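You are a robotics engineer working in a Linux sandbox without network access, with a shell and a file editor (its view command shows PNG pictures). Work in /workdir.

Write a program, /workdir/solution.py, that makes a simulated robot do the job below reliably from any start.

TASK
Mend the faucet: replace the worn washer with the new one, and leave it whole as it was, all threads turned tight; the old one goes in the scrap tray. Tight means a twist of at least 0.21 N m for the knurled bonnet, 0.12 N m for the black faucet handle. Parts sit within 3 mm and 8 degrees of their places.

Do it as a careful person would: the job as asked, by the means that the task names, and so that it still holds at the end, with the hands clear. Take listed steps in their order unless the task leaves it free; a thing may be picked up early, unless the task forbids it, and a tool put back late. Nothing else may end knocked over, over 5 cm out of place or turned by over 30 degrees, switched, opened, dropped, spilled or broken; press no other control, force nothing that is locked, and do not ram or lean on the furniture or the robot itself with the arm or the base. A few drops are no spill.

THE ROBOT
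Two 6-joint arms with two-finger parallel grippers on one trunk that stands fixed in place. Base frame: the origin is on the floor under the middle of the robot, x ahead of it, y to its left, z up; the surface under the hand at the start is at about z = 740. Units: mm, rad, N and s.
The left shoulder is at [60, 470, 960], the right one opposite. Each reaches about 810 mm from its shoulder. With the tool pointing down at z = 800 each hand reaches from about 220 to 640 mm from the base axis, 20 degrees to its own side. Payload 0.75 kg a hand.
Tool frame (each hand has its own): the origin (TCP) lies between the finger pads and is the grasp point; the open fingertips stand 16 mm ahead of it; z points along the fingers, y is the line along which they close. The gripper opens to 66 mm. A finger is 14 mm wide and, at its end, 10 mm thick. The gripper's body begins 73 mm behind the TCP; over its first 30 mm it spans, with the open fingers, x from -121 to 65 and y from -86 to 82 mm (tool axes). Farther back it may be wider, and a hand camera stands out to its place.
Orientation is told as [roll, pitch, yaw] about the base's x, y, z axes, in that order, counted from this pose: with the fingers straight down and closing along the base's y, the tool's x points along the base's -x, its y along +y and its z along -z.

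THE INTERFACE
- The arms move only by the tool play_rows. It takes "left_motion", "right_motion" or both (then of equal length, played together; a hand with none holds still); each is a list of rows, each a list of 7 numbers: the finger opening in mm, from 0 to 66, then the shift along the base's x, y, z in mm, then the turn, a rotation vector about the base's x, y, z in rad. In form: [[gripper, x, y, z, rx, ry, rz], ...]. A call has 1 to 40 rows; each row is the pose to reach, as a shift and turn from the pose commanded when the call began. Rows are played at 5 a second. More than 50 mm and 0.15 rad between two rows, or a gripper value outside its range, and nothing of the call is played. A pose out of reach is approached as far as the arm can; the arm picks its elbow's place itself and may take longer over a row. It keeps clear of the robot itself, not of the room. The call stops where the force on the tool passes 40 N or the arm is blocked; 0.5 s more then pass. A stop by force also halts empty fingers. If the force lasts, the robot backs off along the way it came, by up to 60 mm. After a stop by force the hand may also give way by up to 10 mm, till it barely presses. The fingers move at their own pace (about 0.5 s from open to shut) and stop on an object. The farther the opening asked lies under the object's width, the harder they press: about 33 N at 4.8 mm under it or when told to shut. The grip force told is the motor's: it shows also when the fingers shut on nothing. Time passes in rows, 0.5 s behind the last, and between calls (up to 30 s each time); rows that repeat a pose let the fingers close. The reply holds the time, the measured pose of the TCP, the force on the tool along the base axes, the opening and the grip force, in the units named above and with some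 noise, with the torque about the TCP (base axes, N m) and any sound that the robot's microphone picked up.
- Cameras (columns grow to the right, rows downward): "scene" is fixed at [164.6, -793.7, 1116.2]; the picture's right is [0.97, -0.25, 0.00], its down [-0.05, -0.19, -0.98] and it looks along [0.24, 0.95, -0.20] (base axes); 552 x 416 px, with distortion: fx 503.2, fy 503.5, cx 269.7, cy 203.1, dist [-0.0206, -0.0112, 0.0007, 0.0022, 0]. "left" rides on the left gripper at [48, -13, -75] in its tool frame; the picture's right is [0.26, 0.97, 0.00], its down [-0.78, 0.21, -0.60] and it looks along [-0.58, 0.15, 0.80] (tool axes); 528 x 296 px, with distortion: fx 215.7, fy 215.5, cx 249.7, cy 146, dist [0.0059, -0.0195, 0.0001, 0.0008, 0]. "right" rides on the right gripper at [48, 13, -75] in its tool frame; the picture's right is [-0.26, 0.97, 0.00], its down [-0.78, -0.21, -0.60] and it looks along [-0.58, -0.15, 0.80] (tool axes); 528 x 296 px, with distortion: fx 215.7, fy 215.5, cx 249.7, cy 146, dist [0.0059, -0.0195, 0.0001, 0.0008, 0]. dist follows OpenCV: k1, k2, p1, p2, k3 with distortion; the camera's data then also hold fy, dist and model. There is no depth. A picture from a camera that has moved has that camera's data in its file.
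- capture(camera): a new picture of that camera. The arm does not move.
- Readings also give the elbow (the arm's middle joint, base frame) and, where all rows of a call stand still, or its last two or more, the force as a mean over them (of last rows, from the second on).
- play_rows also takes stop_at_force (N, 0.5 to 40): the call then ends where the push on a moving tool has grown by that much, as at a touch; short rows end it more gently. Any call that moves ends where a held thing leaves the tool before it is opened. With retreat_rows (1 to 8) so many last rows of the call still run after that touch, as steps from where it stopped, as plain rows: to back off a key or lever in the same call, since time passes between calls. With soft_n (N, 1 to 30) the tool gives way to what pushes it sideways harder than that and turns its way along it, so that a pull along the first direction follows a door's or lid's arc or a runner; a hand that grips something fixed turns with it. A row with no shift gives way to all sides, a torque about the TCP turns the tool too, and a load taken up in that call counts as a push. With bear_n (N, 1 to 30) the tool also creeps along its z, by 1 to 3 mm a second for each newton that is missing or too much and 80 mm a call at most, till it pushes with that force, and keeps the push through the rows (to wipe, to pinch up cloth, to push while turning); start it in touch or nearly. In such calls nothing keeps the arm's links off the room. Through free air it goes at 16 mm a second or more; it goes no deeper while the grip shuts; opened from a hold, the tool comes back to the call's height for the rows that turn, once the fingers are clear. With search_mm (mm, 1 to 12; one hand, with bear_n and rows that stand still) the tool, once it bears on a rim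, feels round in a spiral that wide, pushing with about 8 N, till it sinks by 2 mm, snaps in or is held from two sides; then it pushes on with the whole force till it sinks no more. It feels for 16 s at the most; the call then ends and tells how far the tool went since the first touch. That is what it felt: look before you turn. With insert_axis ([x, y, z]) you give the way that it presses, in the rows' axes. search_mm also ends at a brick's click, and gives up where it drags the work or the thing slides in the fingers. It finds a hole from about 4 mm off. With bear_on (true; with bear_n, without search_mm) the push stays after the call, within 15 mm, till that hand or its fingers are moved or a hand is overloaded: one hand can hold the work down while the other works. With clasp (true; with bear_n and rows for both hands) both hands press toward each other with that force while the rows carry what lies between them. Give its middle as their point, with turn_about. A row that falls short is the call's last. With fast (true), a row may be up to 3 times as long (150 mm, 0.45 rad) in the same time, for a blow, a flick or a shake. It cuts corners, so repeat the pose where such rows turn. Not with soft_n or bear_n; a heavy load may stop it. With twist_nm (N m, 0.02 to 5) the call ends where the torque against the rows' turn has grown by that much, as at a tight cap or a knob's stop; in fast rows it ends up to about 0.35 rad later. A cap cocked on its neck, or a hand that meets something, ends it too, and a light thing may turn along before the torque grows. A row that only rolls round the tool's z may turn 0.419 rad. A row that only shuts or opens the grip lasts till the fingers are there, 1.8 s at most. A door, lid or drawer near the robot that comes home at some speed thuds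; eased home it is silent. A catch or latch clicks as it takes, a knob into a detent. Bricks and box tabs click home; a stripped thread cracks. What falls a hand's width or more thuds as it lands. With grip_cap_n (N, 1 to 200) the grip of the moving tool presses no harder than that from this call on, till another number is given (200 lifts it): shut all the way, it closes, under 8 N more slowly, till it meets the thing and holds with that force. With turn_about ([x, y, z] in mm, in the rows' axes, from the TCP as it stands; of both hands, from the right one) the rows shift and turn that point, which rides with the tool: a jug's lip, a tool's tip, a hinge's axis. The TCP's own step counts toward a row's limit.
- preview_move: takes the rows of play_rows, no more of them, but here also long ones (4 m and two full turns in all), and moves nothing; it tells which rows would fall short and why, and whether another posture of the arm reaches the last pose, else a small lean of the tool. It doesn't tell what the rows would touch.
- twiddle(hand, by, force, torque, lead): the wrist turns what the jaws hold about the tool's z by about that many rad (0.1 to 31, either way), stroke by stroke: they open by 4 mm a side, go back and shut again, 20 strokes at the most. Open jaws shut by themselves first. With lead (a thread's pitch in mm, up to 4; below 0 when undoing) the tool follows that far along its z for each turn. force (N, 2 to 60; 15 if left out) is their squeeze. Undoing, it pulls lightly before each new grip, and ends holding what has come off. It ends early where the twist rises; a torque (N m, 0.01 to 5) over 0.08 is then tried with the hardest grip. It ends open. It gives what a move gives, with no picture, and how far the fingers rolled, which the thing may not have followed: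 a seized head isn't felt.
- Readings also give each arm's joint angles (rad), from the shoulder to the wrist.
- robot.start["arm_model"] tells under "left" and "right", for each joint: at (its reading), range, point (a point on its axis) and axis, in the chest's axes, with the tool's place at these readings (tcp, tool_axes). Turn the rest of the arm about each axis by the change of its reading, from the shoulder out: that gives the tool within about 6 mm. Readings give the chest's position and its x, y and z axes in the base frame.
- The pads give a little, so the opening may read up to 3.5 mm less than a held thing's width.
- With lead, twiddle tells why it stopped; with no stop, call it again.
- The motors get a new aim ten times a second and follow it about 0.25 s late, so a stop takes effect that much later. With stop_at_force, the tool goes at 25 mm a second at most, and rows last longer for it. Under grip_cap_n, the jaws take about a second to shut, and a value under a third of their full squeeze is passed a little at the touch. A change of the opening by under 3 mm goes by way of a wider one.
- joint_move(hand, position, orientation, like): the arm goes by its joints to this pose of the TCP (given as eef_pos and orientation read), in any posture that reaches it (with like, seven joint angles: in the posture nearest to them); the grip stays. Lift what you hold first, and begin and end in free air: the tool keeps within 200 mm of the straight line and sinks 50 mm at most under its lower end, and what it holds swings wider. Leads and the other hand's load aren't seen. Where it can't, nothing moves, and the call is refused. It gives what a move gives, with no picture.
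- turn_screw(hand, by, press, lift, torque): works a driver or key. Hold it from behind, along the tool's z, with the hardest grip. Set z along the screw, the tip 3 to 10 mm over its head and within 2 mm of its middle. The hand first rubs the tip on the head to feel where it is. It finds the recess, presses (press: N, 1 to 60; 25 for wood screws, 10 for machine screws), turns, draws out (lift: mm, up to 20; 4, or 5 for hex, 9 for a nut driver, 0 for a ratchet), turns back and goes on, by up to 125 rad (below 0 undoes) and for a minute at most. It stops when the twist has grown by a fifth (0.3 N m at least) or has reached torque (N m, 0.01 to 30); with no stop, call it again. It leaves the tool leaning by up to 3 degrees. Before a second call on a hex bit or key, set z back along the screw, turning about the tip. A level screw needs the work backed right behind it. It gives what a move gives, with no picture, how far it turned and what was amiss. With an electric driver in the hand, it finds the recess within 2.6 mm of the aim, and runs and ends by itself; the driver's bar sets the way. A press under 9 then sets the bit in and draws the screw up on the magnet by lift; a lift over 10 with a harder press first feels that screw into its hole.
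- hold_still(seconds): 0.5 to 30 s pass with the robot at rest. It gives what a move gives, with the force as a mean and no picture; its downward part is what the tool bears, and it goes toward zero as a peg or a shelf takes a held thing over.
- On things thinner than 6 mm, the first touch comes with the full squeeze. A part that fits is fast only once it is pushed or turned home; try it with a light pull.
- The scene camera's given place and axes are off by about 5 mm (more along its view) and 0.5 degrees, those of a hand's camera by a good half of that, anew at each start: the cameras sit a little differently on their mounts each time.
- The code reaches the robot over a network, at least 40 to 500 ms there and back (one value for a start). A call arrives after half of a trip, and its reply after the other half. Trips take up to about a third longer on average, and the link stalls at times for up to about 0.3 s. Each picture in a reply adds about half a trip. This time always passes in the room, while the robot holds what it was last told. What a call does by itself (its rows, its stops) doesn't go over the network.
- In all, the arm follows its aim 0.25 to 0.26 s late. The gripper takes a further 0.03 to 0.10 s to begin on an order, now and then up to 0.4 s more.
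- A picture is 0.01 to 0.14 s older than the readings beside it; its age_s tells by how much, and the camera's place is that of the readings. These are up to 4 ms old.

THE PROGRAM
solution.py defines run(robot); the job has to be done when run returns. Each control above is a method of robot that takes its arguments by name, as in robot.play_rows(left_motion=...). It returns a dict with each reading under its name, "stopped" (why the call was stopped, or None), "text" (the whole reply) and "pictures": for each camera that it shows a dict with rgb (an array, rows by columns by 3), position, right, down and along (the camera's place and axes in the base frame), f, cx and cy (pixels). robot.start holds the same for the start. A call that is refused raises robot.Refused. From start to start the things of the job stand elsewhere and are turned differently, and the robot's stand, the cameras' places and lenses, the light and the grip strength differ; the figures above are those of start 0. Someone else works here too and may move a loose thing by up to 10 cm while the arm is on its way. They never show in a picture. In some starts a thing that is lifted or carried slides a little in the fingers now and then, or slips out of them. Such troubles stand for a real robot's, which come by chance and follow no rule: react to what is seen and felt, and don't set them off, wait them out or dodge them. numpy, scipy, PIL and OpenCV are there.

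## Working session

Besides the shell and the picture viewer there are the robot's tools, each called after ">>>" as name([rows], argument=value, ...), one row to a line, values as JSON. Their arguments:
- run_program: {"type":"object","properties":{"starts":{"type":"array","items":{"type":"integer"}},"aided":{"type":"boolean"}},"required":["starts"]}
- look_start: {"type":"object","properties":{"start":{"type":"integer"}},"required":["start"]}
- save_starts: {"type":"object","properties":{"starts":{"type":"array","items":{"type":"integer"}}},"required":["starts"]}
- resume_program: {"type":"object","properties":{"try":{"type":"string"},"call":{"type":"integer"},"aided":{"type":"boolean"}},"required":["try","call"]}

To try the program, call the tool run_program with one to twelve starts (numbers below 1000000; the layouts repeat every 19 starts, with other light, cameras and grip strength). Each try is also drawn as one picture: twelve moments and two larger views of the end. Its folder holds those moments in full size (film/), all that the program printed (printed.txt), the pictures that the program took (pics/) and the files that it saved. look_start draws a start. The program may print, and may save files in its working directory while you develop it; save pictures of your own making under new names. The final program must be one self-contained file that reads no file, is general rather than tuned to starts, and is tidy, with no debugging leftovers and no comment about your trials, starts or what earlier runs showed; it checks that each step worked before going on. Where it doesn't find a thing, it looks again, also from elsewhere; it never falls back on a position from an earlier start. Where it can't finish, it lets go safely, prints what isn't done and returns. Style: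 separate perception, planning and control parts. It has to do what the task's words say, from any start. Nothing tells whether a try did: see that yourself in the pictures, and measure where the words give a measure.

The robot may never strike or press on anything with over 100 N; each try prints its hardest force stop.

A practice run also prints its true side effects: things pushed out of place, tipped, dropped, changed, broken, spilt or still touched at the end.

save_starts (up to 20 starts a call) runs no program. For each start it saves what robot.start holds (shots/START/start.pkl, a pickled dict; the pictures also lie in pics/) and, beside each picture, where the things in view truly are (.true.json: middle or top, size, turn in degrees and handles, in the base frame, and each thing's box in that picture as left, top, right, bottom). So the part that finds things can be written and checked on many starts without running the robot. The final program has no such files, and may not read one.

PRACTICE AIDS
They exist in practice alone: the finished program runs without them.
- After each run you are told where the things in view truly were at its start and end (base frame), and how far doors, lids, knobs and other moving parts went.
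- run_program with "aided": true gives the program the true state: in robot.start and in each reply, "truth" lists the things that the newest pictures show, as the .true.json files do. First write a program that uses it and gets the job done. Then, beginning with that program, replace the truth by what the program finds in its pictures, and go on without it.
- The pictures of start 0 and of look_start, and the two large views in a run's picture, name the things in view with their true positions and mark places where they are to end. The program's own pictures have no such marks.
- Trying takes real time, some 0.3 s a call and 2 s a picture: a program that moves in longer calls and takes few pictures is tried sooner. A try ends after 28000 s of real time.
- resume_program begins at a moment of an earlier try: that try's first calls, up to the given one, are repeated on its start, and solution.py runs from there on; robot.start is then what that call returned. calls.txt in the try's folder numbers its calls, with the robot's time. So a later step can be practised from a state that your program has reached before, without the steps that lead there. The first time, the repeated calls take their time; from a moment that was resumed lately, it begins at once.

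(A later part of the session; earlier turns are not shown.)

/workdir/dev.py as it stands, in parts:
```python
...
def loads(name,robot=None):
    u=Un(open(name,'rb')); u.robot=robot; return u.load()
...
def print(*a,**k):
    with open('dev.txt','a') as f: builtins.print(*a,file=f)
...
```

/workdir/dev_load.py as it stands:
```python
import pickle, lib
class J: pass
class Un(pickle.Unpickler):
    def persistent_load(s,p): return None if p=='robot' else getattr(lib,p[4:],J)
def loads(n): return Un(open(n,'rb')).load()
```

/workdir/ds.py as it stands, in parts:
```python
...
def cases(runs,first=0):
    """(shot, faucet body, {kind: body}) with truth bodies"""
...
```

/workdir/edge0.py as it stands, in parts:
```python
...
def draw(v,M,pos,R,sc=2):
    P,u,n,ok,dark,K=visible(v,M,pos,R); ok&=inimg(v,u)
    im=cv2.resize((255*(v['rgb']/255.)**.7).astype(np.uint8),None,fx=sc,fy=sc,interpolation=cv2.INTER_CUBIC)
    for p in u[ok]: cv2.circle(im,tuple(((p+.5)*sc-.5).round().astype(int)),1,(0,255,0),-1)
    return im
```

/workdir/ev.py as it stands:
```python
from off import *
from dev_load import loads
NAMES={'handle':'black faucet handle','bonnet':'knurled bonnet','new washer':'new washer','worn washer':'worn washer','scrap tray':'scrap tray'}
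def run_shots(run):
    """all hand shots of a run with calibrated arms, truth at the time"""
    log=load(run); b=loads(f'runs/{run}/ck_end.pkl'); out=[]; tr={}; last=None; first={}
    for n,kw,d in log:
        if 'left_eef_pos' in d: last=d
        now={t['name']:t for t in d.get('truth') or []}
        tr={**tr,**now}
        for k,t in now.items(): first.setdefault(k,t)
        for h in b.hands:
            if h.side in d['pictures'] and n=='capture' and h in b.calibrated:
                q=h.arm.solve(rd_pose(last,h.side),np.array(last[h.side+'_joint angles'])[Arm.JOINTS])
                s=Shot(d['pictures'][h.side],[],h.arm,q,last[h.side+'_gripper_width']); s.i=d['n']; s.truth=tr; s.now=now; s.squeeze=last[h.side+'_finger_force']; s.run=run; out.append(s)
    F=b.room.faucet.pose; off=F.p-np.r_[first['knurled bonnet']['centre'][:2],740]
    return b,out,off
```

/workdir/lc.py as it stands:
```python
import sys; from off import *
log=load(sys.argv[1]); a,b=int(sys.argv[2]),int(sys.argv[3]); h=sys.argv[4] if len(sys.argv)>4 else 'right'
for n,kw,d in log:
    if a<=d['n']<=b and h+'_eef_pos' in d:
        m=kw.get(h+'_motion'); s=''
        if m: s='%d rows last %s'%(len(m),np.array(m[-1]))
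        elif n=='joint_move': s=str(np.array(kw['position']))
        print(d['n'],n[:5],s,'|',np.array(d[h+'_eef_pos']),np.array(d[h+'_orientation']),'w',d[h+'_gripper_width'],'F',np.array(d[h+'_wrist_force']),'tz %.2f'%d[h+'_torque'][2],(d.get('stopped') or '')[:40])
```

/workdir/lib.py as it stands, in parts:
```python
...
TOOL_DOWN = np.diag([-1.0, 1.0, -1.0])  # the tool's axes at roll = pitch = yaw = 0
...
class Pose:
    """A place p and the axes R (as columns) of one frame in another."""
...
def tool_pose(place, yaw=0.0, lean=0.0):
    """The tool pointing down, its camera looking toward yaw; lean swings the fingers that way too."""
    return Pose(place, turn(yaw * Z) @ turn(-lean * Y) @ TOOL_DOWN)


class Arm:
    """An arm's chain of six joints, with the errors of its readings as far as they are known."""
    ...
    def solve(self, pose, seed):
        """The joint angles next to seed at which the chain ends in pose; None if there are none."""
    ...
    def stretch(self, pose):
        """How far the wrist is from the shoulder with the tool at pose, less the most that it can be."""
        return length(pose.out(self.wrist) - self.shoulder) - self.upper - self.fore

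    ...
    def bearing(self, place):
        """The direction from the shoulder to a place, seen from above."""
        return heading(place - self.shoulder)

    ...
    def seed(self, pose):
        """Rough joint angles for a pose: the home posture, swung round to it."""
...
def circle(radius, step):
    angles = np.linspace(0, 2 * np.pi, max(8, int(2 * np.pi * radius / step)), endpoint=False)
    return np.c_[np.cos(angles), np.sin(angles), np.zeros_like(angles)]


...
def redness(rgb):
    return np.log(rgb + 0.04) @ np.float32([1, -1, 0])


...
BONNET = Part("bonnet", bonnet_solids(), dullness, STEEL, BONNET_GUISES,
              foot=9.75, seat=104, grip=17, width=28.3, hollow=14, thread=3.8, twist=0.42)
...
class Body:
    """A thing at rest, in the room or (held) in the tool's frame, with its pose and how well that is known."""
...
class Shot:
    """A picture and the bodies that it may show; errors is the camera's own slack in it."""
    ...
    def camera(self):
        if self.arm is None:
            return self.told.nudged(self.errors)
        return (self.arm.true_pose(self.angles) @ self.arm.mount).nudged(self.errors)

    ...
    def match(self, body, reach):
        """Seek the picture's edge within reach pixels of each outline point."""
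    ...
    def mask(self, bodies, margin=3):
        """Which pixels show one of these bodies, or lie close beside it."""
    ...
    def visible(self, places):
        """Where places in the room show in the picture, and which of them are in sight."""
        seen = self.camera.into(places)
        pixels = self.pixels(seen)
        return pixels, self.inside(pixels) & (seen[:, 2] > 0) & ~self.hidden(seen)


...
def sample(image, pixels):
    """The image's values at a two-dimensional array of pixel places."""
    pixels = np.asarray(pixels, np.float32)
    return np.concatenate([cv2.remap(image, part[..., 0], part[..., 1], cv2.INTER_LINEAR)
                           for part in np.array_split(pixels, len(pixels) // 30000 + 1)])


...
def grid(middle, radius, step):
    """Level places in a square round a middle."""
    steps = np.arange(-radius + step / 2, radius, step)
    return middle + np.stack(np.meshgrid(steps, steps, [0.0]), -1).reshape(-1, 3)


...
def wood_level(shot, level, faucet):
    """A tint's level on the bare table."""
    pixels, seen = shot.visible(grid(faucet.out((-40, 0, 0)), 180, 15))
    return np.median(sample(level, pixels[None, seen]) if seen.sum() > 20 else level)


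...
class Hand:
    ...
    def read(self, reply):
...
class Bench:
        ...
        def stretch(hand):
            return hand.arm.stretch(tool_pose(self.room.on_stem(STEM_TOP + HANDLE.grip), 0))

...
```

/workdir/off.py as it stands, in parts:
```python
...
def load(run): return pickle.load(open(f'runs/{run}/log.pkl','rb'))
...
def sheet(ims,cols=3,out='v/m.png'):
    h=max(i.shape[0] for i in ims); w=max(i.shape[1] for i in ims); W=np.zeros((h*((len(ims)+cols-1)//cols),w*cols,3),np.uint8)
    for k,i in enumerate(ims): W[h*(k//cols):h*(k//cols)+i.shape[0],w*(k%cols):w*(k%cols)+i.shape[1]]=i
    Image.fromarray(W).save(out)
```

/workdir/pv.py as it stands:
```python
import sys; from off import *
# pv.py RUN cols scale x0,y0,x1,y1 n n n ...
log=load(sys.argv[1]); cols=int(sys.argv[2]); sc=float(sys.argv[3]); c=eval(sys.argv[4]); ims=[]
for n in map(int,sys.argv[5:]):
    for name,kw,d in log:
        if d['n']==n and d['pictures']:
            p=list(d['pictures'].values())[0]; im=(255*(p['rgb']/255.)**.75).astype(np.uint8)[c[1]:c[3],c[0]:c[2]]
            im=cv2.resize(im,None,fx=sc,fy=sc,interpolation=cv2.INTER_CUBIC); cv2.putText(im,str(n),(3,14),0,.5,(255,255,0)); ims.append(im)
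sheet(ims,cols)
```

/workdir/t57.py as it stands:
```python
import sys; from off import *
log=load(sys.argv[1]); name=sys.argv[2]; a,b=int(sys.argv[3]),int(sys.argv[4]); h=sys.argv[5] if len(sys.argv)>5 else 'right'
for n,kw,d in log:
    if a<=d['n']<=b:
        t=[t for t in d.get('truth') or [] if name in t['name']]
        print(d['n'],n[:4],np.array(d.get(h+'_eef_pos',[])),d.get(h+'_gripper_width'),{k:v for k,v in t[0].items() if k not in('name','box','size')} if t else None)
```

```bash
cd /workdir && sed -n 77,84p runs/027_start141/dev.txt | cut -c1-200; python lc.py 027_start141 166 179 | cut -c1-200; python t57.py 027_start141 "new washer" 166 180; python t57.py 027_start141 "block" 168 168; python pv.py 027_start141 3 1.5 110,0,400,230 165 168 180 182 196 198
```

```text
 #165 pick(right new washer)
  #166 grasp lean 0.00
  #168 spot(() new washer <[ 495.3 -108.3  740.7] t[-0.  0.]> [402.34 -54.22 756.41] 45 [0. 0. 1.]) -> body<[401.6 -53.8 756.6] t[-0.  0.]> score 0.98
  #175 sink(right <[401.6 -53.8 757.2] t[0. 0.]>) -> 9.33 at<[403.8 -51.2 767. ] t[0.6 0.5]> w42.0 f0 F[-0.2, 0.6, 0.1]
  #176 !! pick the fingers have missed the new washer
 #176 !! fetch the fingers have missed the new washer
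Trouble: the fingers have missed the new washer.
#176 back_off()
166 play_ 2 rows last [42.5  0.   0.   0.   0.   0.   0. ] | [387.8 -62.5 858.3] [-0.   -0.01  0.85] w 42.0 F [-3.2 -3.8 -2.9] tz -0.02 
167 play_ 11 rows last [ 42.5   18.09  10.8  -50.86   0.03   0.02  -0.8 ] | [407.  -52.2 808.6] [ 0.01 -0.02  0.06] w 42.0 F [0.6 1.9 0.4] tz 0.04 
169 play_ 10 rows last [ 42.5   -0.91   0.84 -32.11  -0.    -0.    -0.  ] | [407.2 -52.9 775. ] [ 0.02 -0.02  0.05] w 42.0 F [ 8.2  8.9 -2.7] tz -0.02 
170 play_ 4 rows last [42.5  -0.63  0.19  0.49  0.01  0.01  0.  ] | [405.3 -52.5 774.9] [ 0.02 -0.01  0.06] w 42.0 F [-2.8 -2.9 -2.5] tz -0.03 
171 play_ 4 rows last [42.5   0.08  0.46 -4.71 -0.01 -0.01 -0.  ] | [405.2 -53.1 769.7] [ 0.01 -0.02  0.05] w 42.0 F [-6.8 -7.7 -2.9] tz -0.09 
172 play_ 4 rows last [42.5   0.07  0.09 -5.21  0.    0.    0.  ] | [404.7 -52.3 765.9] [ 0.01 -0.02  0.05] w 42.0 F [-5.6 -7.7  0.9] tz -0.04 
173 play_ 4 rows last [42.5   0.05  0.07 -4.    0.    0.    0.  ] | [406.1 -50.4 765.7] [ 0.02 -0.02  0.05] w 42.1 F [-1.7 -1.8  4.9] tz 0.06 
174 play_ 4 rows last [42.5   0.04  0.05 -3.05  0.    0.    0.  ] | [406.9 -49.7 765.8] [ 0.02 -0.03  0.05] w 42.0 F [ -8.2 -10.    5.2] tz 0.00 
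175 play_ 4 rows last [42.5   1.81  2.24  7.22  0.01 -0.01 -0.  ] | [407.2 -49.4 766.3] [ 0.02 -0.03  0.05] w 42.0 F [-0.2  0.6  0.1] tz -0.03 
176 play_ 2 rows last [0. 0. 0. 0. 0. 0. 0.] | [407.2 -48.8 766.5] [ 0.02 -0.03  0.05] w 6.3 F [2.2 4.3 0.6] tz -0.04 
177 play_ 2 rows last [20.3  0.   0.   0.   0.   0.   0. ] | [406.7 -48.8 766.9] [ 0.02 -0.02  0.05] w 20.2 F [-7.4 -9.3 -0.3] tz 0.01 
178 play_ 7 rows last [20.3  -0.82  0.09 44.22 -0.    0.    0.  ] | [406.6 -49.  807.4] [ 0.02 -0.02  0.05] w 20.2 F [-6.4 -6.8 -2.3] tz -0.02 
179 play_ 14 rows last [ 20.3  -16.22 -14.34  51.75  -0.04  -0.03   0.8 ] | [392.5 -62.4 862.8] [-0.   -0.02  0.85] w 20.2 F [ 6.9  8.2 -0.2] tz -0.01 
166 play [387.8 -62.5 858.3] 42.0 {'centre': [407.0, -54.0, 756.0], 'yaw': 122.0, 'tilt': 0, 'foot_top_z': [752.0, 760.0]}
167 play [407.  -52.2 808.6] 42.0 {'centre': [407.0, -54.0, 756.0], 'yaw': 122.0, 'tilt': 0, 'foot_top_z': [752.0, 760.0]}
168 capt [] None {'centre': [407.0, -54.0, 756.0], 'yaw': 122.0, 'tilt': 0, 'foot_top_z': [752.0, 760.0]}
169 play [407.2 -52.9 775. ] 42.0 {'centre': [407.0, -54.0, 756.0], 'yaw': 122.0, 'tilt': 0, 'foot_top_z': [752.0, 760.0]}
170 play [405.3 -52.5 774.9] 42.0 {'centre': [407.0, -54.0, 756.0], 'yaw': 122.0, 'tilt': 0, 'foot_top_z': [752.0, 760.0]}
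171 play [405.2 -53.1 769.7] 42.0 {'centre': [407.0, -54.0, 756.0], 'yaw': 122.0, 'tilt': 0, 'foot_top_z': [752.0, 760.0]}
172 play [404.7 -52.3 765.9] 42.0 {'centre': [407.0, -54.0, 756.0], 'yaw': 122.0, 'tilt': 0, 'foot_top_z': [752.0, 760.0]}
173 play [406.1 -50.4 765.7] 42.1 {'centre': [408.0, -53.0, 756.0], 'yaw': 123.0, 'tilt': 0, 'foot_top_z': [752.0, 760.0]}
174 play [406.9 -49.7 765.8] 42.0 {'centre': [409.0, -52.0, 756.0], 'yaw': 123.0, 'tilt': 0, 'foot_top_z': [752.0, 760.0]}
175 play [407.2 -49.4 766.3] 42.0 {'centre': [409.0, -52.0, 756.0], 'yaw': 123.0, 'tilt': 0, 'foot_top_z': [752.0, 760.0]}
176 play [407.2 -48.8 766.5] 6.3 {'centre': [647.0, -3.0, 744.0], 'yaw': 97.0, 'tilt': 0, 'foot_top_z': [740.0, 748.0]}
177 play [406.7 -48.8 766.9] 20.2 {'centre': [647.0, -3.0, 744.0], 'yaw': 97.0, 'tilt': 0, 'foot_top_z': [740.0, 748.0]}
178 play [406.6 -49.  807.4] 20.2 {'centre': [647.0, -3.0, 744.0], 'yaw': 97.0, 'tilt': 0, 'foot_top_z': [740.0, 748.0]}
179 play [392.5 -62.4 862.8] 20.2 {'centre': [647.0, -3.0, 744.0], 'yaw': 97.0, 'tilt': 0, 'foot_top_z': [740.0, 748.0]}
180 capt [] None {'centre': [647.0, -3.0, 744.0], 'yaw': 97.0, 'tilt': 0, 'foot_top_z': [740.0, 748.0]}
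168 capt [] None {'centre': [399.0, -40.0, 749.0], 'yaw': -105.0, 'tilt': 0, 'foot_top_z': [740.0, 758.0]}
```

View /workdir/v/m.png

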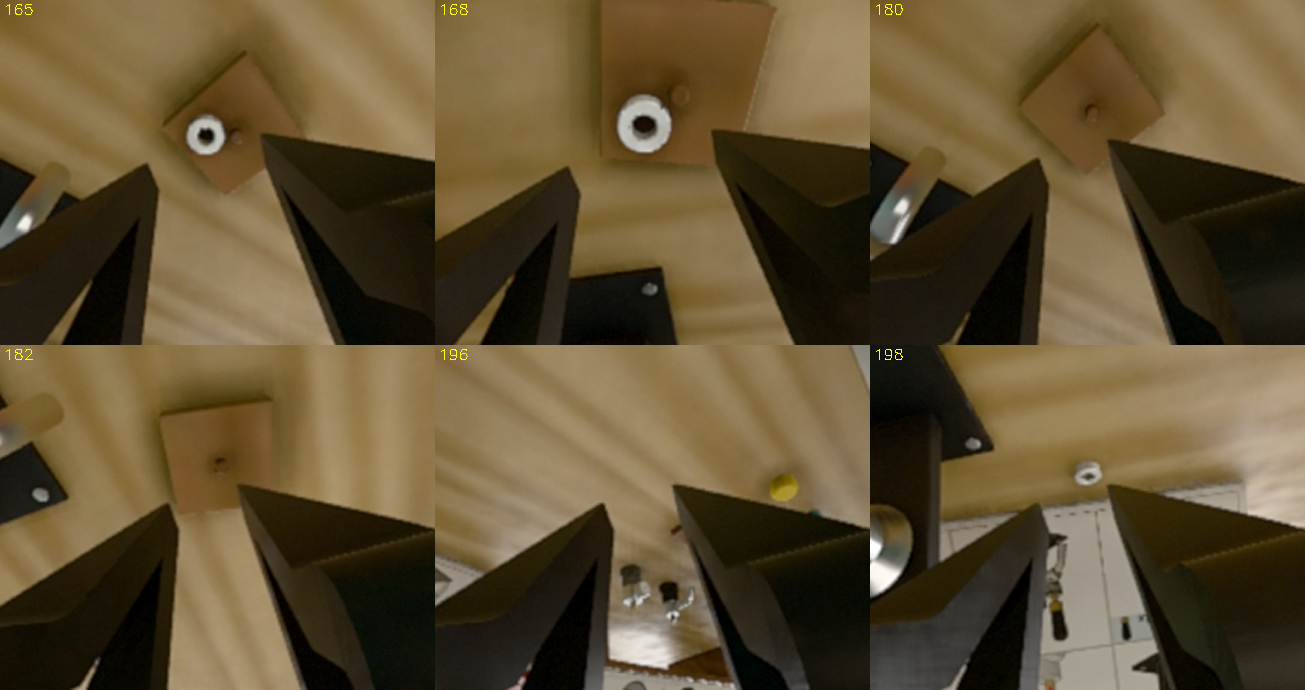

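```bash
cd /workdir && grep -n -B9 -A3 "^Trouble" runs/027_start140/dev.txt | cut -c1-190 | sed 's/t\[-\?0\. *-\?0\.\]//g' | head -70; echo; grep -n -B7 -A1 "^Trouble" runs/027_start133/dev.txt | cut -c1-190| sed 's/t\[-\?0\. *-\?0\.\]//g'
```

```text
70- #150 lay_aside(right)
71- #150 find(new washer)
72-  #152 spot(() new washer <[402.  -60.9 741.7] > [383.53  78.9  757.84] 130 [-0. -0.  1.]) -> body<[382.1  78.2 757.3] > score 0.94
73- #152 pick(right new washer)
74-  #153 grasp lean 0.20
75-  #155 spot(() new washer <[402.  -60.9 741.7] > [382.13  78.25 757.27] 45 [0. 0. 1.]) -> body<[382.5  78.3 757.5] > score 0.96
76-   #160 !! sink the right hand does not reach [381.  76. 770.]
77-  #160 !! pick the right hand does not reach [381.  76. 770.]
78- #160 !! fetch the right hand does not reach [381.  76. 770.]
79:Trouble: the right hand does not reach [381.  76. 770.].
80-#160 back_off()
81-#162 fetch(new washer)
82- #162 lay_aside(right)
83- #162 find(new washer)
84-  #164 spot(() new washer <[402.  -60.9 741.7] > [382.52  78.31 757.51] 130 [-0. -0.  1.]) -> body<[382.3  78.  757.4] > score 0.93
85- #164 pick(right new washer)
86-  #165 grasp lean 0.20
87-  #167 spot(() new washer <[402.  -60.9 741.7] > [382.33  78.03 757.37] 45 [0. 0. 1.]) -> body<[382.5  78.7 756.5] > score 0.98
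88-   #170 !! sink the right hand does not reach [381.  76. 766.]
89-  #170 !! pick the right hand does not reach [381.  76. 766.]
90- #170 !! fetch the right hand does not reach [381.  76. 766.]
91:Trouble: the right hand does not reach [381.  76. 766.].
92-#170 back_off()
93-#172 fetch(new washer)
94- #172 lay_aside(right)
--
115- #213 lay_aside(right)
116- #213 find(bonnet)
117-  #215 spot(() bonnet <[402.  -60.9 741.7] > [ 328.75 -248.84  751.42] 130 [-0.01 -0.01  1.  ]) -> body<[ 329.1 -249.2  750.5] > score 0.71
118- #215 pick(right bonnet)
119-  #216 grasp lean 0.00
120-  #218 spot(() bonnet <[402.  -60.9 741.7] > [ 329.12 -249.18  750.52] 45 [0. 0. 1.]) -> body<[ 329.4 -249.   749.4] > score 0.65
121-  #222 sink(right <[ 329.4 -249.   758.7] >) -> -2.06 at<[ 329.1 -248.3  756.6] t[-0.  -0.1]> w52.8 f0 F[-1.0, -0.5, -4.5]
122-  #223 !! pick the fingers have missed the bonnet
123- #223 !! fetch the fingers have missed the bonnet
124:Trouble: the fingers have missed the bonnet.
125-#223 back_off()
126-#225 fetch(bonnet)
127- #225 lay_aside(right)

45- #115 comes_free() -> True at<[385.1  -0.6 875.4] t[ 0.1 -0.3]> w28.1 f33 F[7.7, 11.4, -1.9]
46- #117 spot_held(bonnet <[0.  0.  7.2] t[-0.1  0. ]>) -> held<[-0.2 -0.2  8.3] t[0.4 0.1]> sup 0.59
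47- #117 leave_stem()
48-#118 set_down(right [ 385.92 -250.89  739.24])
49- #121 spot_held(bonnet <[-0.2 -0.2  8.3] t[0.4 0.1]>) -> held<[ 0.2 -0.1  7.7] t[ 0.3 -0.1]> sup 0.59
50- #121 is_bare(<[385.6  -0.8 739.2] t[ 0. -0.]> [ 385.92 -250.89  739.24] 30 0) -> False 
51- #121 !! set_down the place for the bonnet is no longer free
52:Trouble: the place for the bonnet is no longer free.
53-#121 back_off()
--
56-  #124 is_bare(<[385.6  -0.8 739.2] t[ 0. -0.]> [ 345.93 -251.74  739.24] 35 0.30) -> True 
57- #124  free_place -> [ 345.93 -251.74  739.24] 
58- #124 set_down(right [ 345.93 -251.74  739.24])
59-  #126 spot_held(bonnet <[ 0.2 -0.1  7.7] t[ 0.3 -0.1]>) -> held<[ 0.3 -0.2  7.6] t[0.1 0.3]> sup 0.59
60-  #126 is_bare(<[385.6  -0.8 739.2] t[ 0. -0.]> [ 345.93 -251.74  739.24] 30 0) -> False 
61-  #126 !! set_down the place for the bonnet is no longer free
62- #126 !! lay_aside the place for the bonnet is no longer free
63:Trouble: the place for the bonnet is no longer free.
64-#126 back_off()
```

```bash
cd /workdir && sed -n 94,104p runs/027_start140/dev.txt | cut -c1-170; python lc.py 027_start140 219 225 | cut -c1-200; python t57.py 027_start140 bonnet 218 227; python pv.py 027_start133 2 1.2 0,0,528,296 121 124 126 129; sed -n 64,74p runs/027_start133/dev.txt | cut -c1-150
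```

```text
 #172 lay_aside(right)
 #172 find(new washer)
  #174 spot(() new washer <[402.  -60.9 741.7] t[-0.  0.]> [382.55  78.7  756.51] 130 [-0. -0.  1.]) -> body<[382.3  78.3 757.3] t[-0. -0.]> score 0.90
 #174 pick(right new washer)
  #175 grasp lean 0.30
  #177 spot(() new washer <[402.  -60.9 741.7] t[-0.  0.]> [382.27  78.32 757.33] 45 [0. 0. 1.]) -> body<[382.1  77.7 756. ] t[-0. -0.]> score 0.97
  #183 sink(right <[380.1  74.2 758.7] t[ 8.6 14.6]>) -> 10.71 at<[381.   76.9 769.6] t[ 8.9 15.3]> w42.8 f0 F[9.5, 14.2, -1.8]
  #186 spot_held(new washer <[ 3.4  0.  13.5] t[-17.9   0. ]>) -> held<[-2.  -0.4 15.1] t[-18.8  -0.1]> sup 0.60
 #186 plan_insertion(new washer held<[-2.  -0.4 15.1] t[-18.8  -0.1]>) -> 0.87 
#186 put_on()
 #186 plan_insertion(new washer held<[-2.  -0.4 15.1] t[-18.8  -0.1]>) -> 0.87 
219 play_ 10 rows last [ 52.3    1.03   0.83 -32.97   0.    -0.     0.  ] | [ 327.8 -250.6  764.9] [0.01 0.02 1.16] w 52.8 F [-0.4 -0.6 -3.8] tz -0.08 
220 play_ 4 rows last [52.3  -0.07 -0.03 -3.3   0.    0.    0.  ] | [ 327.8 -251.2  760.7] [0.01 0.02 1.17] w 52.8 F [-1.1  0.1 -5. ] tz -0.07 
221 play_ 4 rows last [52.3   0.04  0.04 -3.04  0.    0.    0.  ] | [ 328.8 -250.4  759. ] [0.01 0.01 1.16] w 52.8 F [-1.9 -0.9 -3.4] tz -0.09 
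222 play_ 4 rows last [52.3   0.03  0.02 -2.01  0.    0.    0.  ] | [ 327.1 -250.1  755.8] [0.01 0.02 1.16] w 52.8 F [-1.  -0.5 -4.5] tz -0.10 
223 play_ 2 rows last [0. 0. 0. 0. 0. 0. 0.] | [ 327.4 -250.1  755.9] [0.01 0.02 1.16] w 0.0 F [-0.7  0.4 -5.1] tz -0.11 
224 play_ 2 rows last [14.  0.  0.  0.  0.  0.  0.] | [ 327.6 -250.1  756.1] [0.01 0.02 1.16] w 13.9 F [ 0.   0.1 -4.7] tz -0.08 
225 play_ 8 rows last [14.   -0.68  0.02 55.37 -0.   -0.   -0.  ] | [ 329.4 -249.2  813.5] [0.   0.01 1.16] w 13.9 F [ 0.8  1.  -1.1] tz -0.06 
218 capt [] None {'centre': [326.0, -248.0, 750.0], 'yaw': 166.0, 'tilt': 0, 'foot_top_z': [740.0, 760.0]}
219 play [ 327.8 -250.6  764.9] 52.8 {'centre': [257.0, -194.0, 750.0], 'yaw': 172.0, 'tilt': 0, 'foot_top_z': [740.0, 760.0]}
220 play [ 327.8 -251.2  760.7] 52.8 {'centre': [257.0, -194.0, 750.0], 'yaw': 172.0, 'tilt': 0, 'foot_top_z': [740.0, 760.0]}
221 play [ 328.8 -250.4  759. ] 52.8 {'centre': [257.0, -194.0, 750.0], 'yaw': 172.0, 'tilt': 0, 'foot_top_z': [740.0, 760.0]}
222 play [ 327.1 -250.1  755.8] 52.8 {'centre': [257.0, -194.0, 750.0], 'yaw': 172.0, 'tilt': 0, 'foot_top_z': [740.0, 760.0]}
223 play [ 327.4 -250.1  755.9] 0.0 {'centre': [257.0, -194.0, 750.0], 'yaw': 172.0, 'tilt': 0, 'foot_top_z': [740.0, 760.0]}
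224 play [ 327.6 -250.1  756.1] 13.9 {'centre': [257.0, -194.0, 750.0], 'yaw': 172.0, 'tilt': 0, 'foot_top_z': [740.0, 760.0]}
225 play [ 329.4 -249.2  813.5] 13.9 {'centre': [257.0, -194.0, 750.0], 'yaw': 172.0, 'tilt': 0, 'foot_top_z': [740.0, 760.0]}
226 play [ 315.6 -252.8  850.1] 13.9 {'centre': [257.0, -194.0, 750.0], 'yaw': 172.0, 'tilt': 0, 'foot_top_z': [740.0, 760.0]}
227 capt [] None {'centre': [257.0, -194.0, 750.0], 'yaw': 172.0, 'tilt': 0, 'foot_top_z': [740.0, 760.0]}
#126 back_off()
#127 lay_aside(right)
 #127 free_place(bonnet right)
  #129 is_bare(<[385.6  -0.8 739.2] t[ 0. -0.]> [ 305.94 -252.59  739.24] 35 0.30) -> True 
 #129  free_place -> [ 305.94 -252.59  739.24] 
 #129 set_down(right [ 305.94 -252.59  739.24])
  #131 spot_held(bonnet <[ 0.3 -0.2  7.6] t[0.1 0.3]>) -> held<[ 0.3 -0.3  7.6] t[0.4 0.6]> sup 0.59
  #131 is_bare(<[385.6  -0.8 739.2] t[ 0. -0.]> [ 305.94 -252.59  739.24] 30 0) -> True 
  #137 sink(right <[ 305.7 -252.2  746.6] t[-0.6 -0.4]>) -> 8.86 at<[ 305.4 -251.1  755.6] t[-0.8 -0.4]> w28.0 f33 F[0.2, 1.2, -2.6]
CK remove_bonnet 139
#139 find(scrap tray)
```

View /workdir/v/m.png

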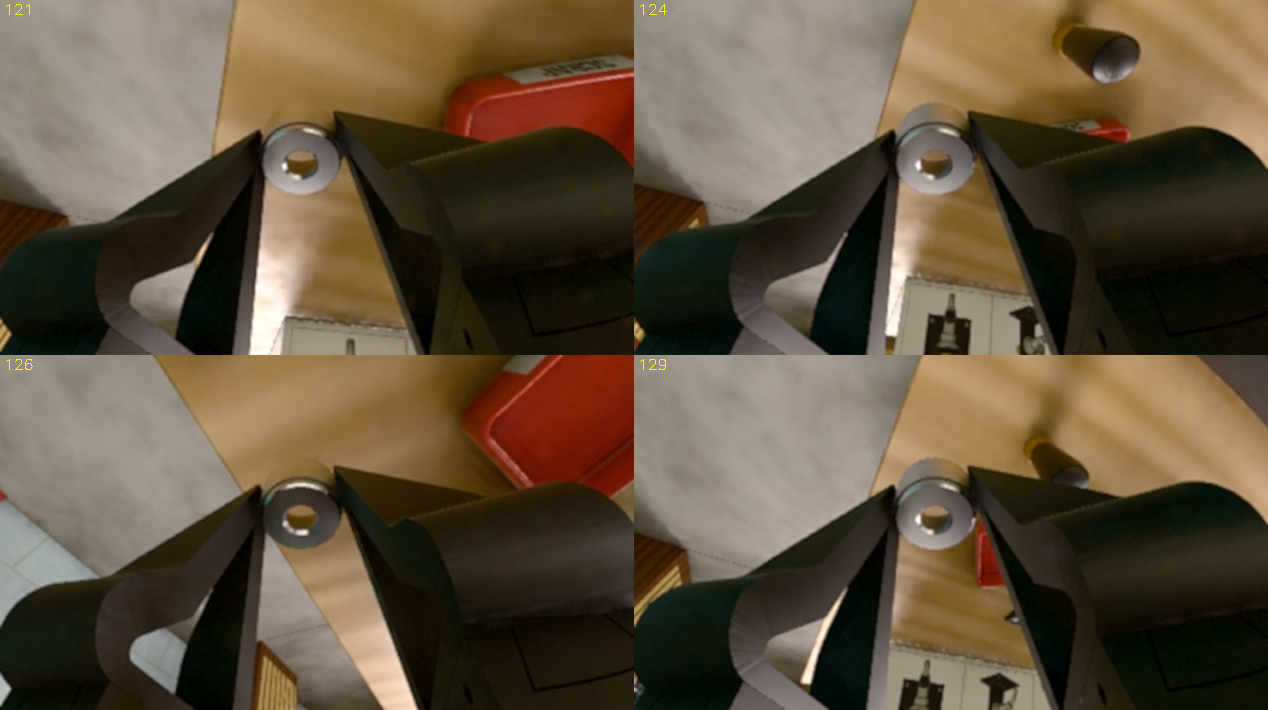

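```bash
cd /workdir && sed -i 's/; s=Shot(d\[.pictures.\]\[h.side\]/; s=Shot(d["pictures"][h.side]/' ev.py && python - <<'E'
import re
s=open('ev.py').read()
s=s.replace("""                s=Shot(""","""                if q is None: q=np.array(last[h.side+'_joint angles'])[Arm.JOINTS]
                s=Shot(""")
open('ev.py','w').write(s)
E
cat > t67.py <<'E'
from ev import *
b=loads('runs/027_start140/ck_end.pkl'); arm=b.main.arm; P=np.array([381,76,768.]); 
pose=tool_pose(P,arm.bearing(P),.2); q=arm.solve(pose,arm.seed(pose))-arm.errors[:6]; print(q,arm.limits.T,arm.stretch(pose))
b,S,off=run_shots('027_start133'); F=b.room.faucet.pose; ims=[]
for n,place in ((121,(385.92,-250.89,739.24)),(126,(345.93,-251.74,739.24)),(131,(305.94,-252.59,739.24))):
    s=[s for s in S if s.i==n][0]; s.bodies+=[Body(BONNET.solids,Pose((0.2,-.1,7.7),TOOL_DOWN),held=True),b.room.faucet]; place=np.array(place)
    places=grid(place,30,3.); px,seen=s.visible(places[np.linalg.norm(places-place,axis=1)<30])
    seen&=sample(np.float32(s.mask([x for x in s.bodies if x.held],8)),px[None])[0]==0
    im=draw(s,[],2)
    for tint,limit in ((redness,.09),(greyness,.33),(brightness,-.9)):
        lv=cv2.GaussianBlur(tint(s.smooth),(0,0),1.); w=wood_level(s,lv,F); e=sample(lv,px[None])[0]-w
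        print(n,tint.__name__,'wood %.2f'%w,np.percentile(e[seen],[0,10,50,90,100]),(e[seen]/limit>1).sum(),seen.sum(),len(seen))
        for p in px[seen&(e/limit>1)]: cv2.circle(im,tuple(int(x) for x in p*2),2,(255,0,255),-1)
    for p in px[seen]: cv2.circle(im,tuple(int(x) for x in p*2),0,(0,0,255),-1)
    ims.append(im[:,250:800])
sheet(ims)
E
python t67.py
```

```text
[ 1.04  1.18  0.59  0.    1.2  -0.08] [[-3.05 -1.82  0.03 -3.05 -1.83 -3.05]
 [ 3.05  1.22  3.11  3.05  2.2   3.05]] -12.046101804887599
121 redness wood 0.35 [-0.12 -0.12 -0.07 -0.05 -0.04] 0 182 316
121 greyness wood -0.96 [0.18 0.22 0.3  0.4  0.41] 64 182 316
121 brightness wood -1.68 [0.51 0.6  0.77 0.91 0.97] 0 182 316
126 redness wood 1.40 [-1.17 -1.17 -1.14 -1.1  -1.08] 0 177 316
126 greyness wood -2.55 [1.74 1.79 1.91 1.99 2.01] 177 177 316
126 brightness wood -2.02 [0.85 0.91 1.07 1.25 1.3 ] 0 177 316
131 redness wood 0.33 [-0.09 -0.08 -0.04 -0.03 -0.02] 0 110 316
131 greyness wood -0.81 [0.09 0.11 0.14 0.25 0.28] 0 110 316
131 brightness wood -1.43 [0.51 0.52 0.58 0.74 0.82] 0 110 316
```

View /workdir/v/m.png

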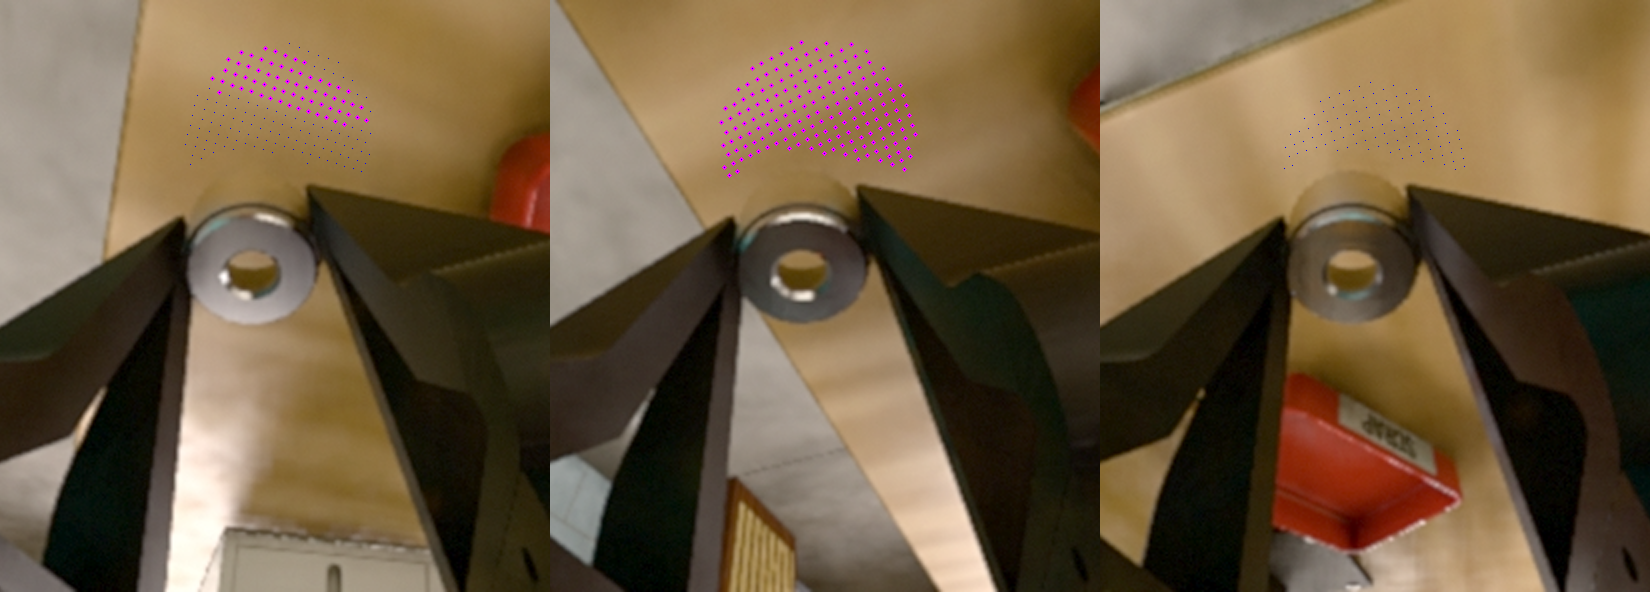

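```bash
cd /workdir && cat t56.py; python - <<'E'
from off import *
log=load('027_start141')
for n,kw,d in log:
    t=[t for t in d.get('truth') or [] if 'block' in t['name']]
    if t: print(t[0]); break
E
grep -n "wood_level" src/*.py
```

```text
from ds import *
import sys,time
kinds={'b':BONNET,'n':NEW_WASHER,'h':HANDLE,'w':WORN_WASHER,'t':TRAY}; ks=[kinds[c] for c in sys.argv[1]]
R20=['020_start%d'%k for k in (31,24,20,38,41,42,45,46,52,54,55,56)]
R18=['018_start%d'%k for k in (19,20,21,22,24,25,27,28,31,32,35,36)]
res={k:dict(hit=0,miss=[],false=[],neg=0,err=[],fallen=[],t=[]) for k in ks}
for s,F,B in cases([r for r in (R20+R18)[int(sys.argv[2])::2] if os.path.exists(f'runs/{r}/log.pkl')],20):
  for k in ks:
    if s.squeeze>20 and s.i%3: continue
    r=res[k]; there=on_table(k,B)
    s.bodies=[F,s.fingers]+[v for kk,v in B.items() if kk is not k or not there]
    cam=s.camera; d=cam.R@np.array([0,-.2,1]); mid=cam.p+d*min(300,(cam.p[2]-F.pose.p[2])/max(.3,-d[2])); D=length(cam.p-mid)
    T=B[k].pose.p if there else None
    vis=there and s.visible(B[k].pose.out(k.guises[0].patch))[1].mean()>.9 and length(cam.p-T)<400
    t0=time.time()
    if vis:
        if length(cam.p-T)>260 and s.i%3: continue
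        b=spot([s],k,F.pose,T+(7,-9,0),60)
        tag=(s.run[2]+s.run[9:],s.i,int(length(cam.p-T)))
        if b is None or length((b.pose.p-T)[:2])>25: r['miss'].append(tag)
        elif b.pose.tilt>FALLEN: r['fallen'].append(tag+(round(b.pose.tilt,1),))
        else:
            r['hit']+=1
            if length(cam.p-T)<215: r['err'].append(b.pose.p[2]-T[2])
    elif s.i%12==0 and D>200:
        r['neg']+=1; b=spot([s],k,F.pose,mid,200)
        if b is not None and (T is None or length((b.pose.p-T)[:2])>25): r['false'].append((s.run[2]+s.run[9:],s.i,F.pose.into(b.pose.p).round().astype(int).tolist(),round(b.pose.tilt,1)))
        r['t'].append(time.time()-t0)
for k,r in res.items(): print(k.name,'hit',r['hit'],'\n miss',r['miss'],'\n fallen',r['fallen'],'\n neg',r['neg'],'false',r['false'],'\n dz',np.percentile(r['err'],[0,5,50,95,100]),'time',np.percentile(r['t'],[50,100]))
{'name': 'washer block', 'centre': [399.0, -40.0, 749.0], 'size': [60.0, 60.0, 18.0], 'yaw': -105.0, 'tilt': 0, 'foot_top_z': [740.0, 758.0]}
src/40_finding.py:50:def wood_level(shot, level, faucet):
src/40_finding.py:62:        return np.median(sample(level, pixels[None, seen])) - wood_level(shot, level, faucet)
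src/40_finding.py:70:    wood = wood_level(shot, level, faucet)
src/40_finding.py:107:    red = wood_level(shot, level, faucet) + 0.25
src/40_finding.py:119:        odd |= (sample(level, pixels[None])[0] - wood_level(shot, level, faucet)) / limit > 1
```

```bash
cd /workdir && cat ds.py; ls runs/*/log.pkl | sed 's/runs.//; s/_start.*//' | uniq -c | tr '\n' ' '
```

```text
from ev import *
def truth_body(k,t,off):
    c=np.array(t['centre'])+off
    if k is TRAY: return Body(k.solids,upright(c-11*Z,np.radians(t['yaw'])))
    return Body(k.solids,upright(c+(31*Z if k is HANDLE else 0)))
KINDS=(TRAY,HANDLE,BONNET,NEW_WASHER,WORN_WASHER)
def cases(runs,first=0):
    """(shot, faucet body, {kind: body}) with truth bodies"""
    for run in runs:
        b,S,off=run_shots(run); F=b.room.faucet
        for s in S:
            if s.i<first: continue
            P=s.arm.true_pose(s.angles)
            B={k:truth_body(k,s.truth[NAMES[k.name]],off) for k in KINDS if NAMES[k.name] in s.truth}
            for k,body in B.items():
                if k is not TRAY and s.squeeze>20 and length(body.pose.p-P.p)<45: B[k]=Body(k.solids,P.inverse()@body.pose,held=True)
            s.main=s.arm is b.main.arm
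            yield s,F,B
def on_table(k,B): return k in B and not B[k].held and B[k].pose.p[2]<(770 if k is not HANDLE else 815)
R16=['016_start%d'%k for k in (0,1,3,4,6,9,10,12,13,15,16)]; R14=['014_start%d'%k for k in (0,2,5,7,11,14)]
def crop(s,p,r=32,sc=2):
    u=np.clip(s.pixels(s.camera.into(p)),0,s.size).round().astype(int); im=np.pad((255*s.rgb**.8).astype(np.uint8),((r,r),(r,r),(0,0)))
    c=cv2.resize(im[u[1]:u[1]+2*r,u[0]:u[0]+2*r],None,fx=sc,fy=sc,interpolation=cv2.INTER_CUBIC); cv2.putText(c,'%s/%d'%(s.run[2]+s.run[9:],s.i),(1,10),0,.35,(255,255,0)); return c
      1 002       2 003       1 004       1 005       3 006       2 007       1 008       1 009       1 010       8 011       6 012       6 014      11 016       1 017      12 018      12 019      12 020      12 021      12 027 
```

```bash
cd /workdir && cat > t68.py <<'E'
from ds import *
import re,sys
R=[d for d in sorted(os.listdir('runs')) if d[:3] in('019','020','021','027')]
calls={}
for d in R:
    for l in open(f'runs/{d}/dev.txt'):
        m=re.match(r'\s*#(\d+) is_bare\(<.*?> \[(.*?)\] (\d+) ([\d.]+)\) -> (\w+)',l)
        if m: calls.setdefault((d,int(m[1])),[]).append((np.array(m[2].split(),float),int(m[3]),float(m[4]),m[5]))
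TAB=np.array([(x,y,0) for x in range(-240,135,15) for y in range(-295,345,15)],float)
def wood(s,F,place,var):
    P={0:grid(F.out((-40,0,0)),180,15),1:F.out(TAB),2:F.out(TAB),3:F.out(TAB)}[var]
    px,seen=s.visible(P); C=sample(s.smooth,px[None])[0]
    if var: seen&=redness(C)<.8
    if var==2:
        d=np.where(seen,np.linalg.norm(P-place,axis=1),1e9); seen&=d<=np.sort(d)[150]
    if var==3:
        d=np.where(seen,np.linalg.norm(P-s.camera.p,axis=1),1e9); seen&=d<=np.sort(d)[300]
    return C[seen] if seen.sum()>20 else s.smooth.reshape(-1,3)
out=[]
for s,F,B in cases(R[int(sys.argv[1])::2],20):
    for place,rad,least,res in calls.get((s.run,s.i),[]):
        s.bodies=[F,s.fingers]+list(B.values())
        places=grid(place,rad,3.); px,seen=s.visible(places[np.linalg.norm(places-place,axis=1)<rad])
        seen&=sample(np.float32(s.mask([x for x in s.bodies if x.held],8)),px[None])[0]==0
        if seen.sum()<5: continue
        row=[]
        for var in range(4):
            C=wood(s,F.pose,place,var); r=[]
            for tint,limit in ((redness,.09),(greyness,.33),(brightness,-.9)):
                lv=cv2.GaussianBlur(tint(s.smooth),(0,0),1.); e=(sample(lv,px[None])[0]-np.median(tint(C)))[seen]/limit
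                r.append(np.sort(e)[::-1][min(int(.04*len(seen)),len(e)-1)])
            row.append(r)
        out.append((s.run,s.i,res,np.array(row)))
pickle.dump(out,open('v/bare%s.pkl'%sys.argv[1],'wb'))
E
export OMP_NUM_THREADS=1; (timeout 570 python t68.py 0 & timeout 570 python t68.py 1; wait) 2>&1 | tail -3; python - <<'E'
import pickle,numpy as np
np.set_printoptions(precision=2,suppress=True,linewidth=200)
o=pickle.load(open('v/bare0.pkl','rb'))+pickle.load(open('v/bare1.pkl','rb')); A=np.array([x[3] for x in o]); print(len(o))
for v in range(4): print(v,(A[:,v]>1).sum(0),np.percentile(A[:,v],[50,90,97],axis=0).T.ravel())
for x in o:
    if x[3].max()>1: print(x[:3],x[3].ravel())
E
```

```text
216
0 [0 4 3] [0.22 0.45 0.59 0.28 0.62 0.9  0.07 0.23 0.37]
1 [2 0 3] [0.37 0.7  0.87 0.12 0.37 0.47 0.19 0.54 0.77]
2 [0 0 3] [0.26 0.4  0.46 0.24 0.37 0.45 0.13 0.27 0.43]
3 [2 0 3] [0.3  0.58 0.84 0.2  0.36 0.47 0.14 0.38 0.63]
('019_start11', 183, 'False') [ 0.67 -0.11  1.21  0.99 -0.41  1.4   0.41  0.2   1.02  0.54  0.05  1.1 ]
('020_start46', 78, 'True') [ 0.34  0.14  0.17  1.02 -0.41  0.38  0.41  0.11  0.23  1.02 -0.41  0.38]
('021_start58', 80, 'False') [-1.23  1.54 -0.71  0.32  0.17  0.11  0.37  0.14  0.16  0.32  0.17  0.11]
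('021_start58', 231, 'True') [-0.8   1.03 -0.62  0.18  0.21  0.01  0.19  0.21  0.01  0.18  0.21  0.01]
('021_start69', 281, 'True') [-0.06  0.58  1.13  0.21  0.37  1.24  0.31  0.32  1.32  0.21  0.37  1.24]
('021_start69', 283, 'True') [0.63 0.18 1.25 0.58 0.28 1.17 0.58 0.28 1.17 0.58 0.28 1.17]
('027_start133', 121, 'False') [-0.34  1.04 -0.5   0.15  0.43  0.09  0.15  0.43  0.09  0.15  0.43  0.09]
('027_start133', 126, 'False') [-12.2    6.09  -0.99   0.77   0.04   0.36   0.77   0.04   0.36   0.77   0.04   0.36]
('027_start141', 78, 'True') [ 0.27  0.25  0.07  1.02 -0.37  0.35  0.36  0.13  0.16  1.02 -0.37  0.35]
```

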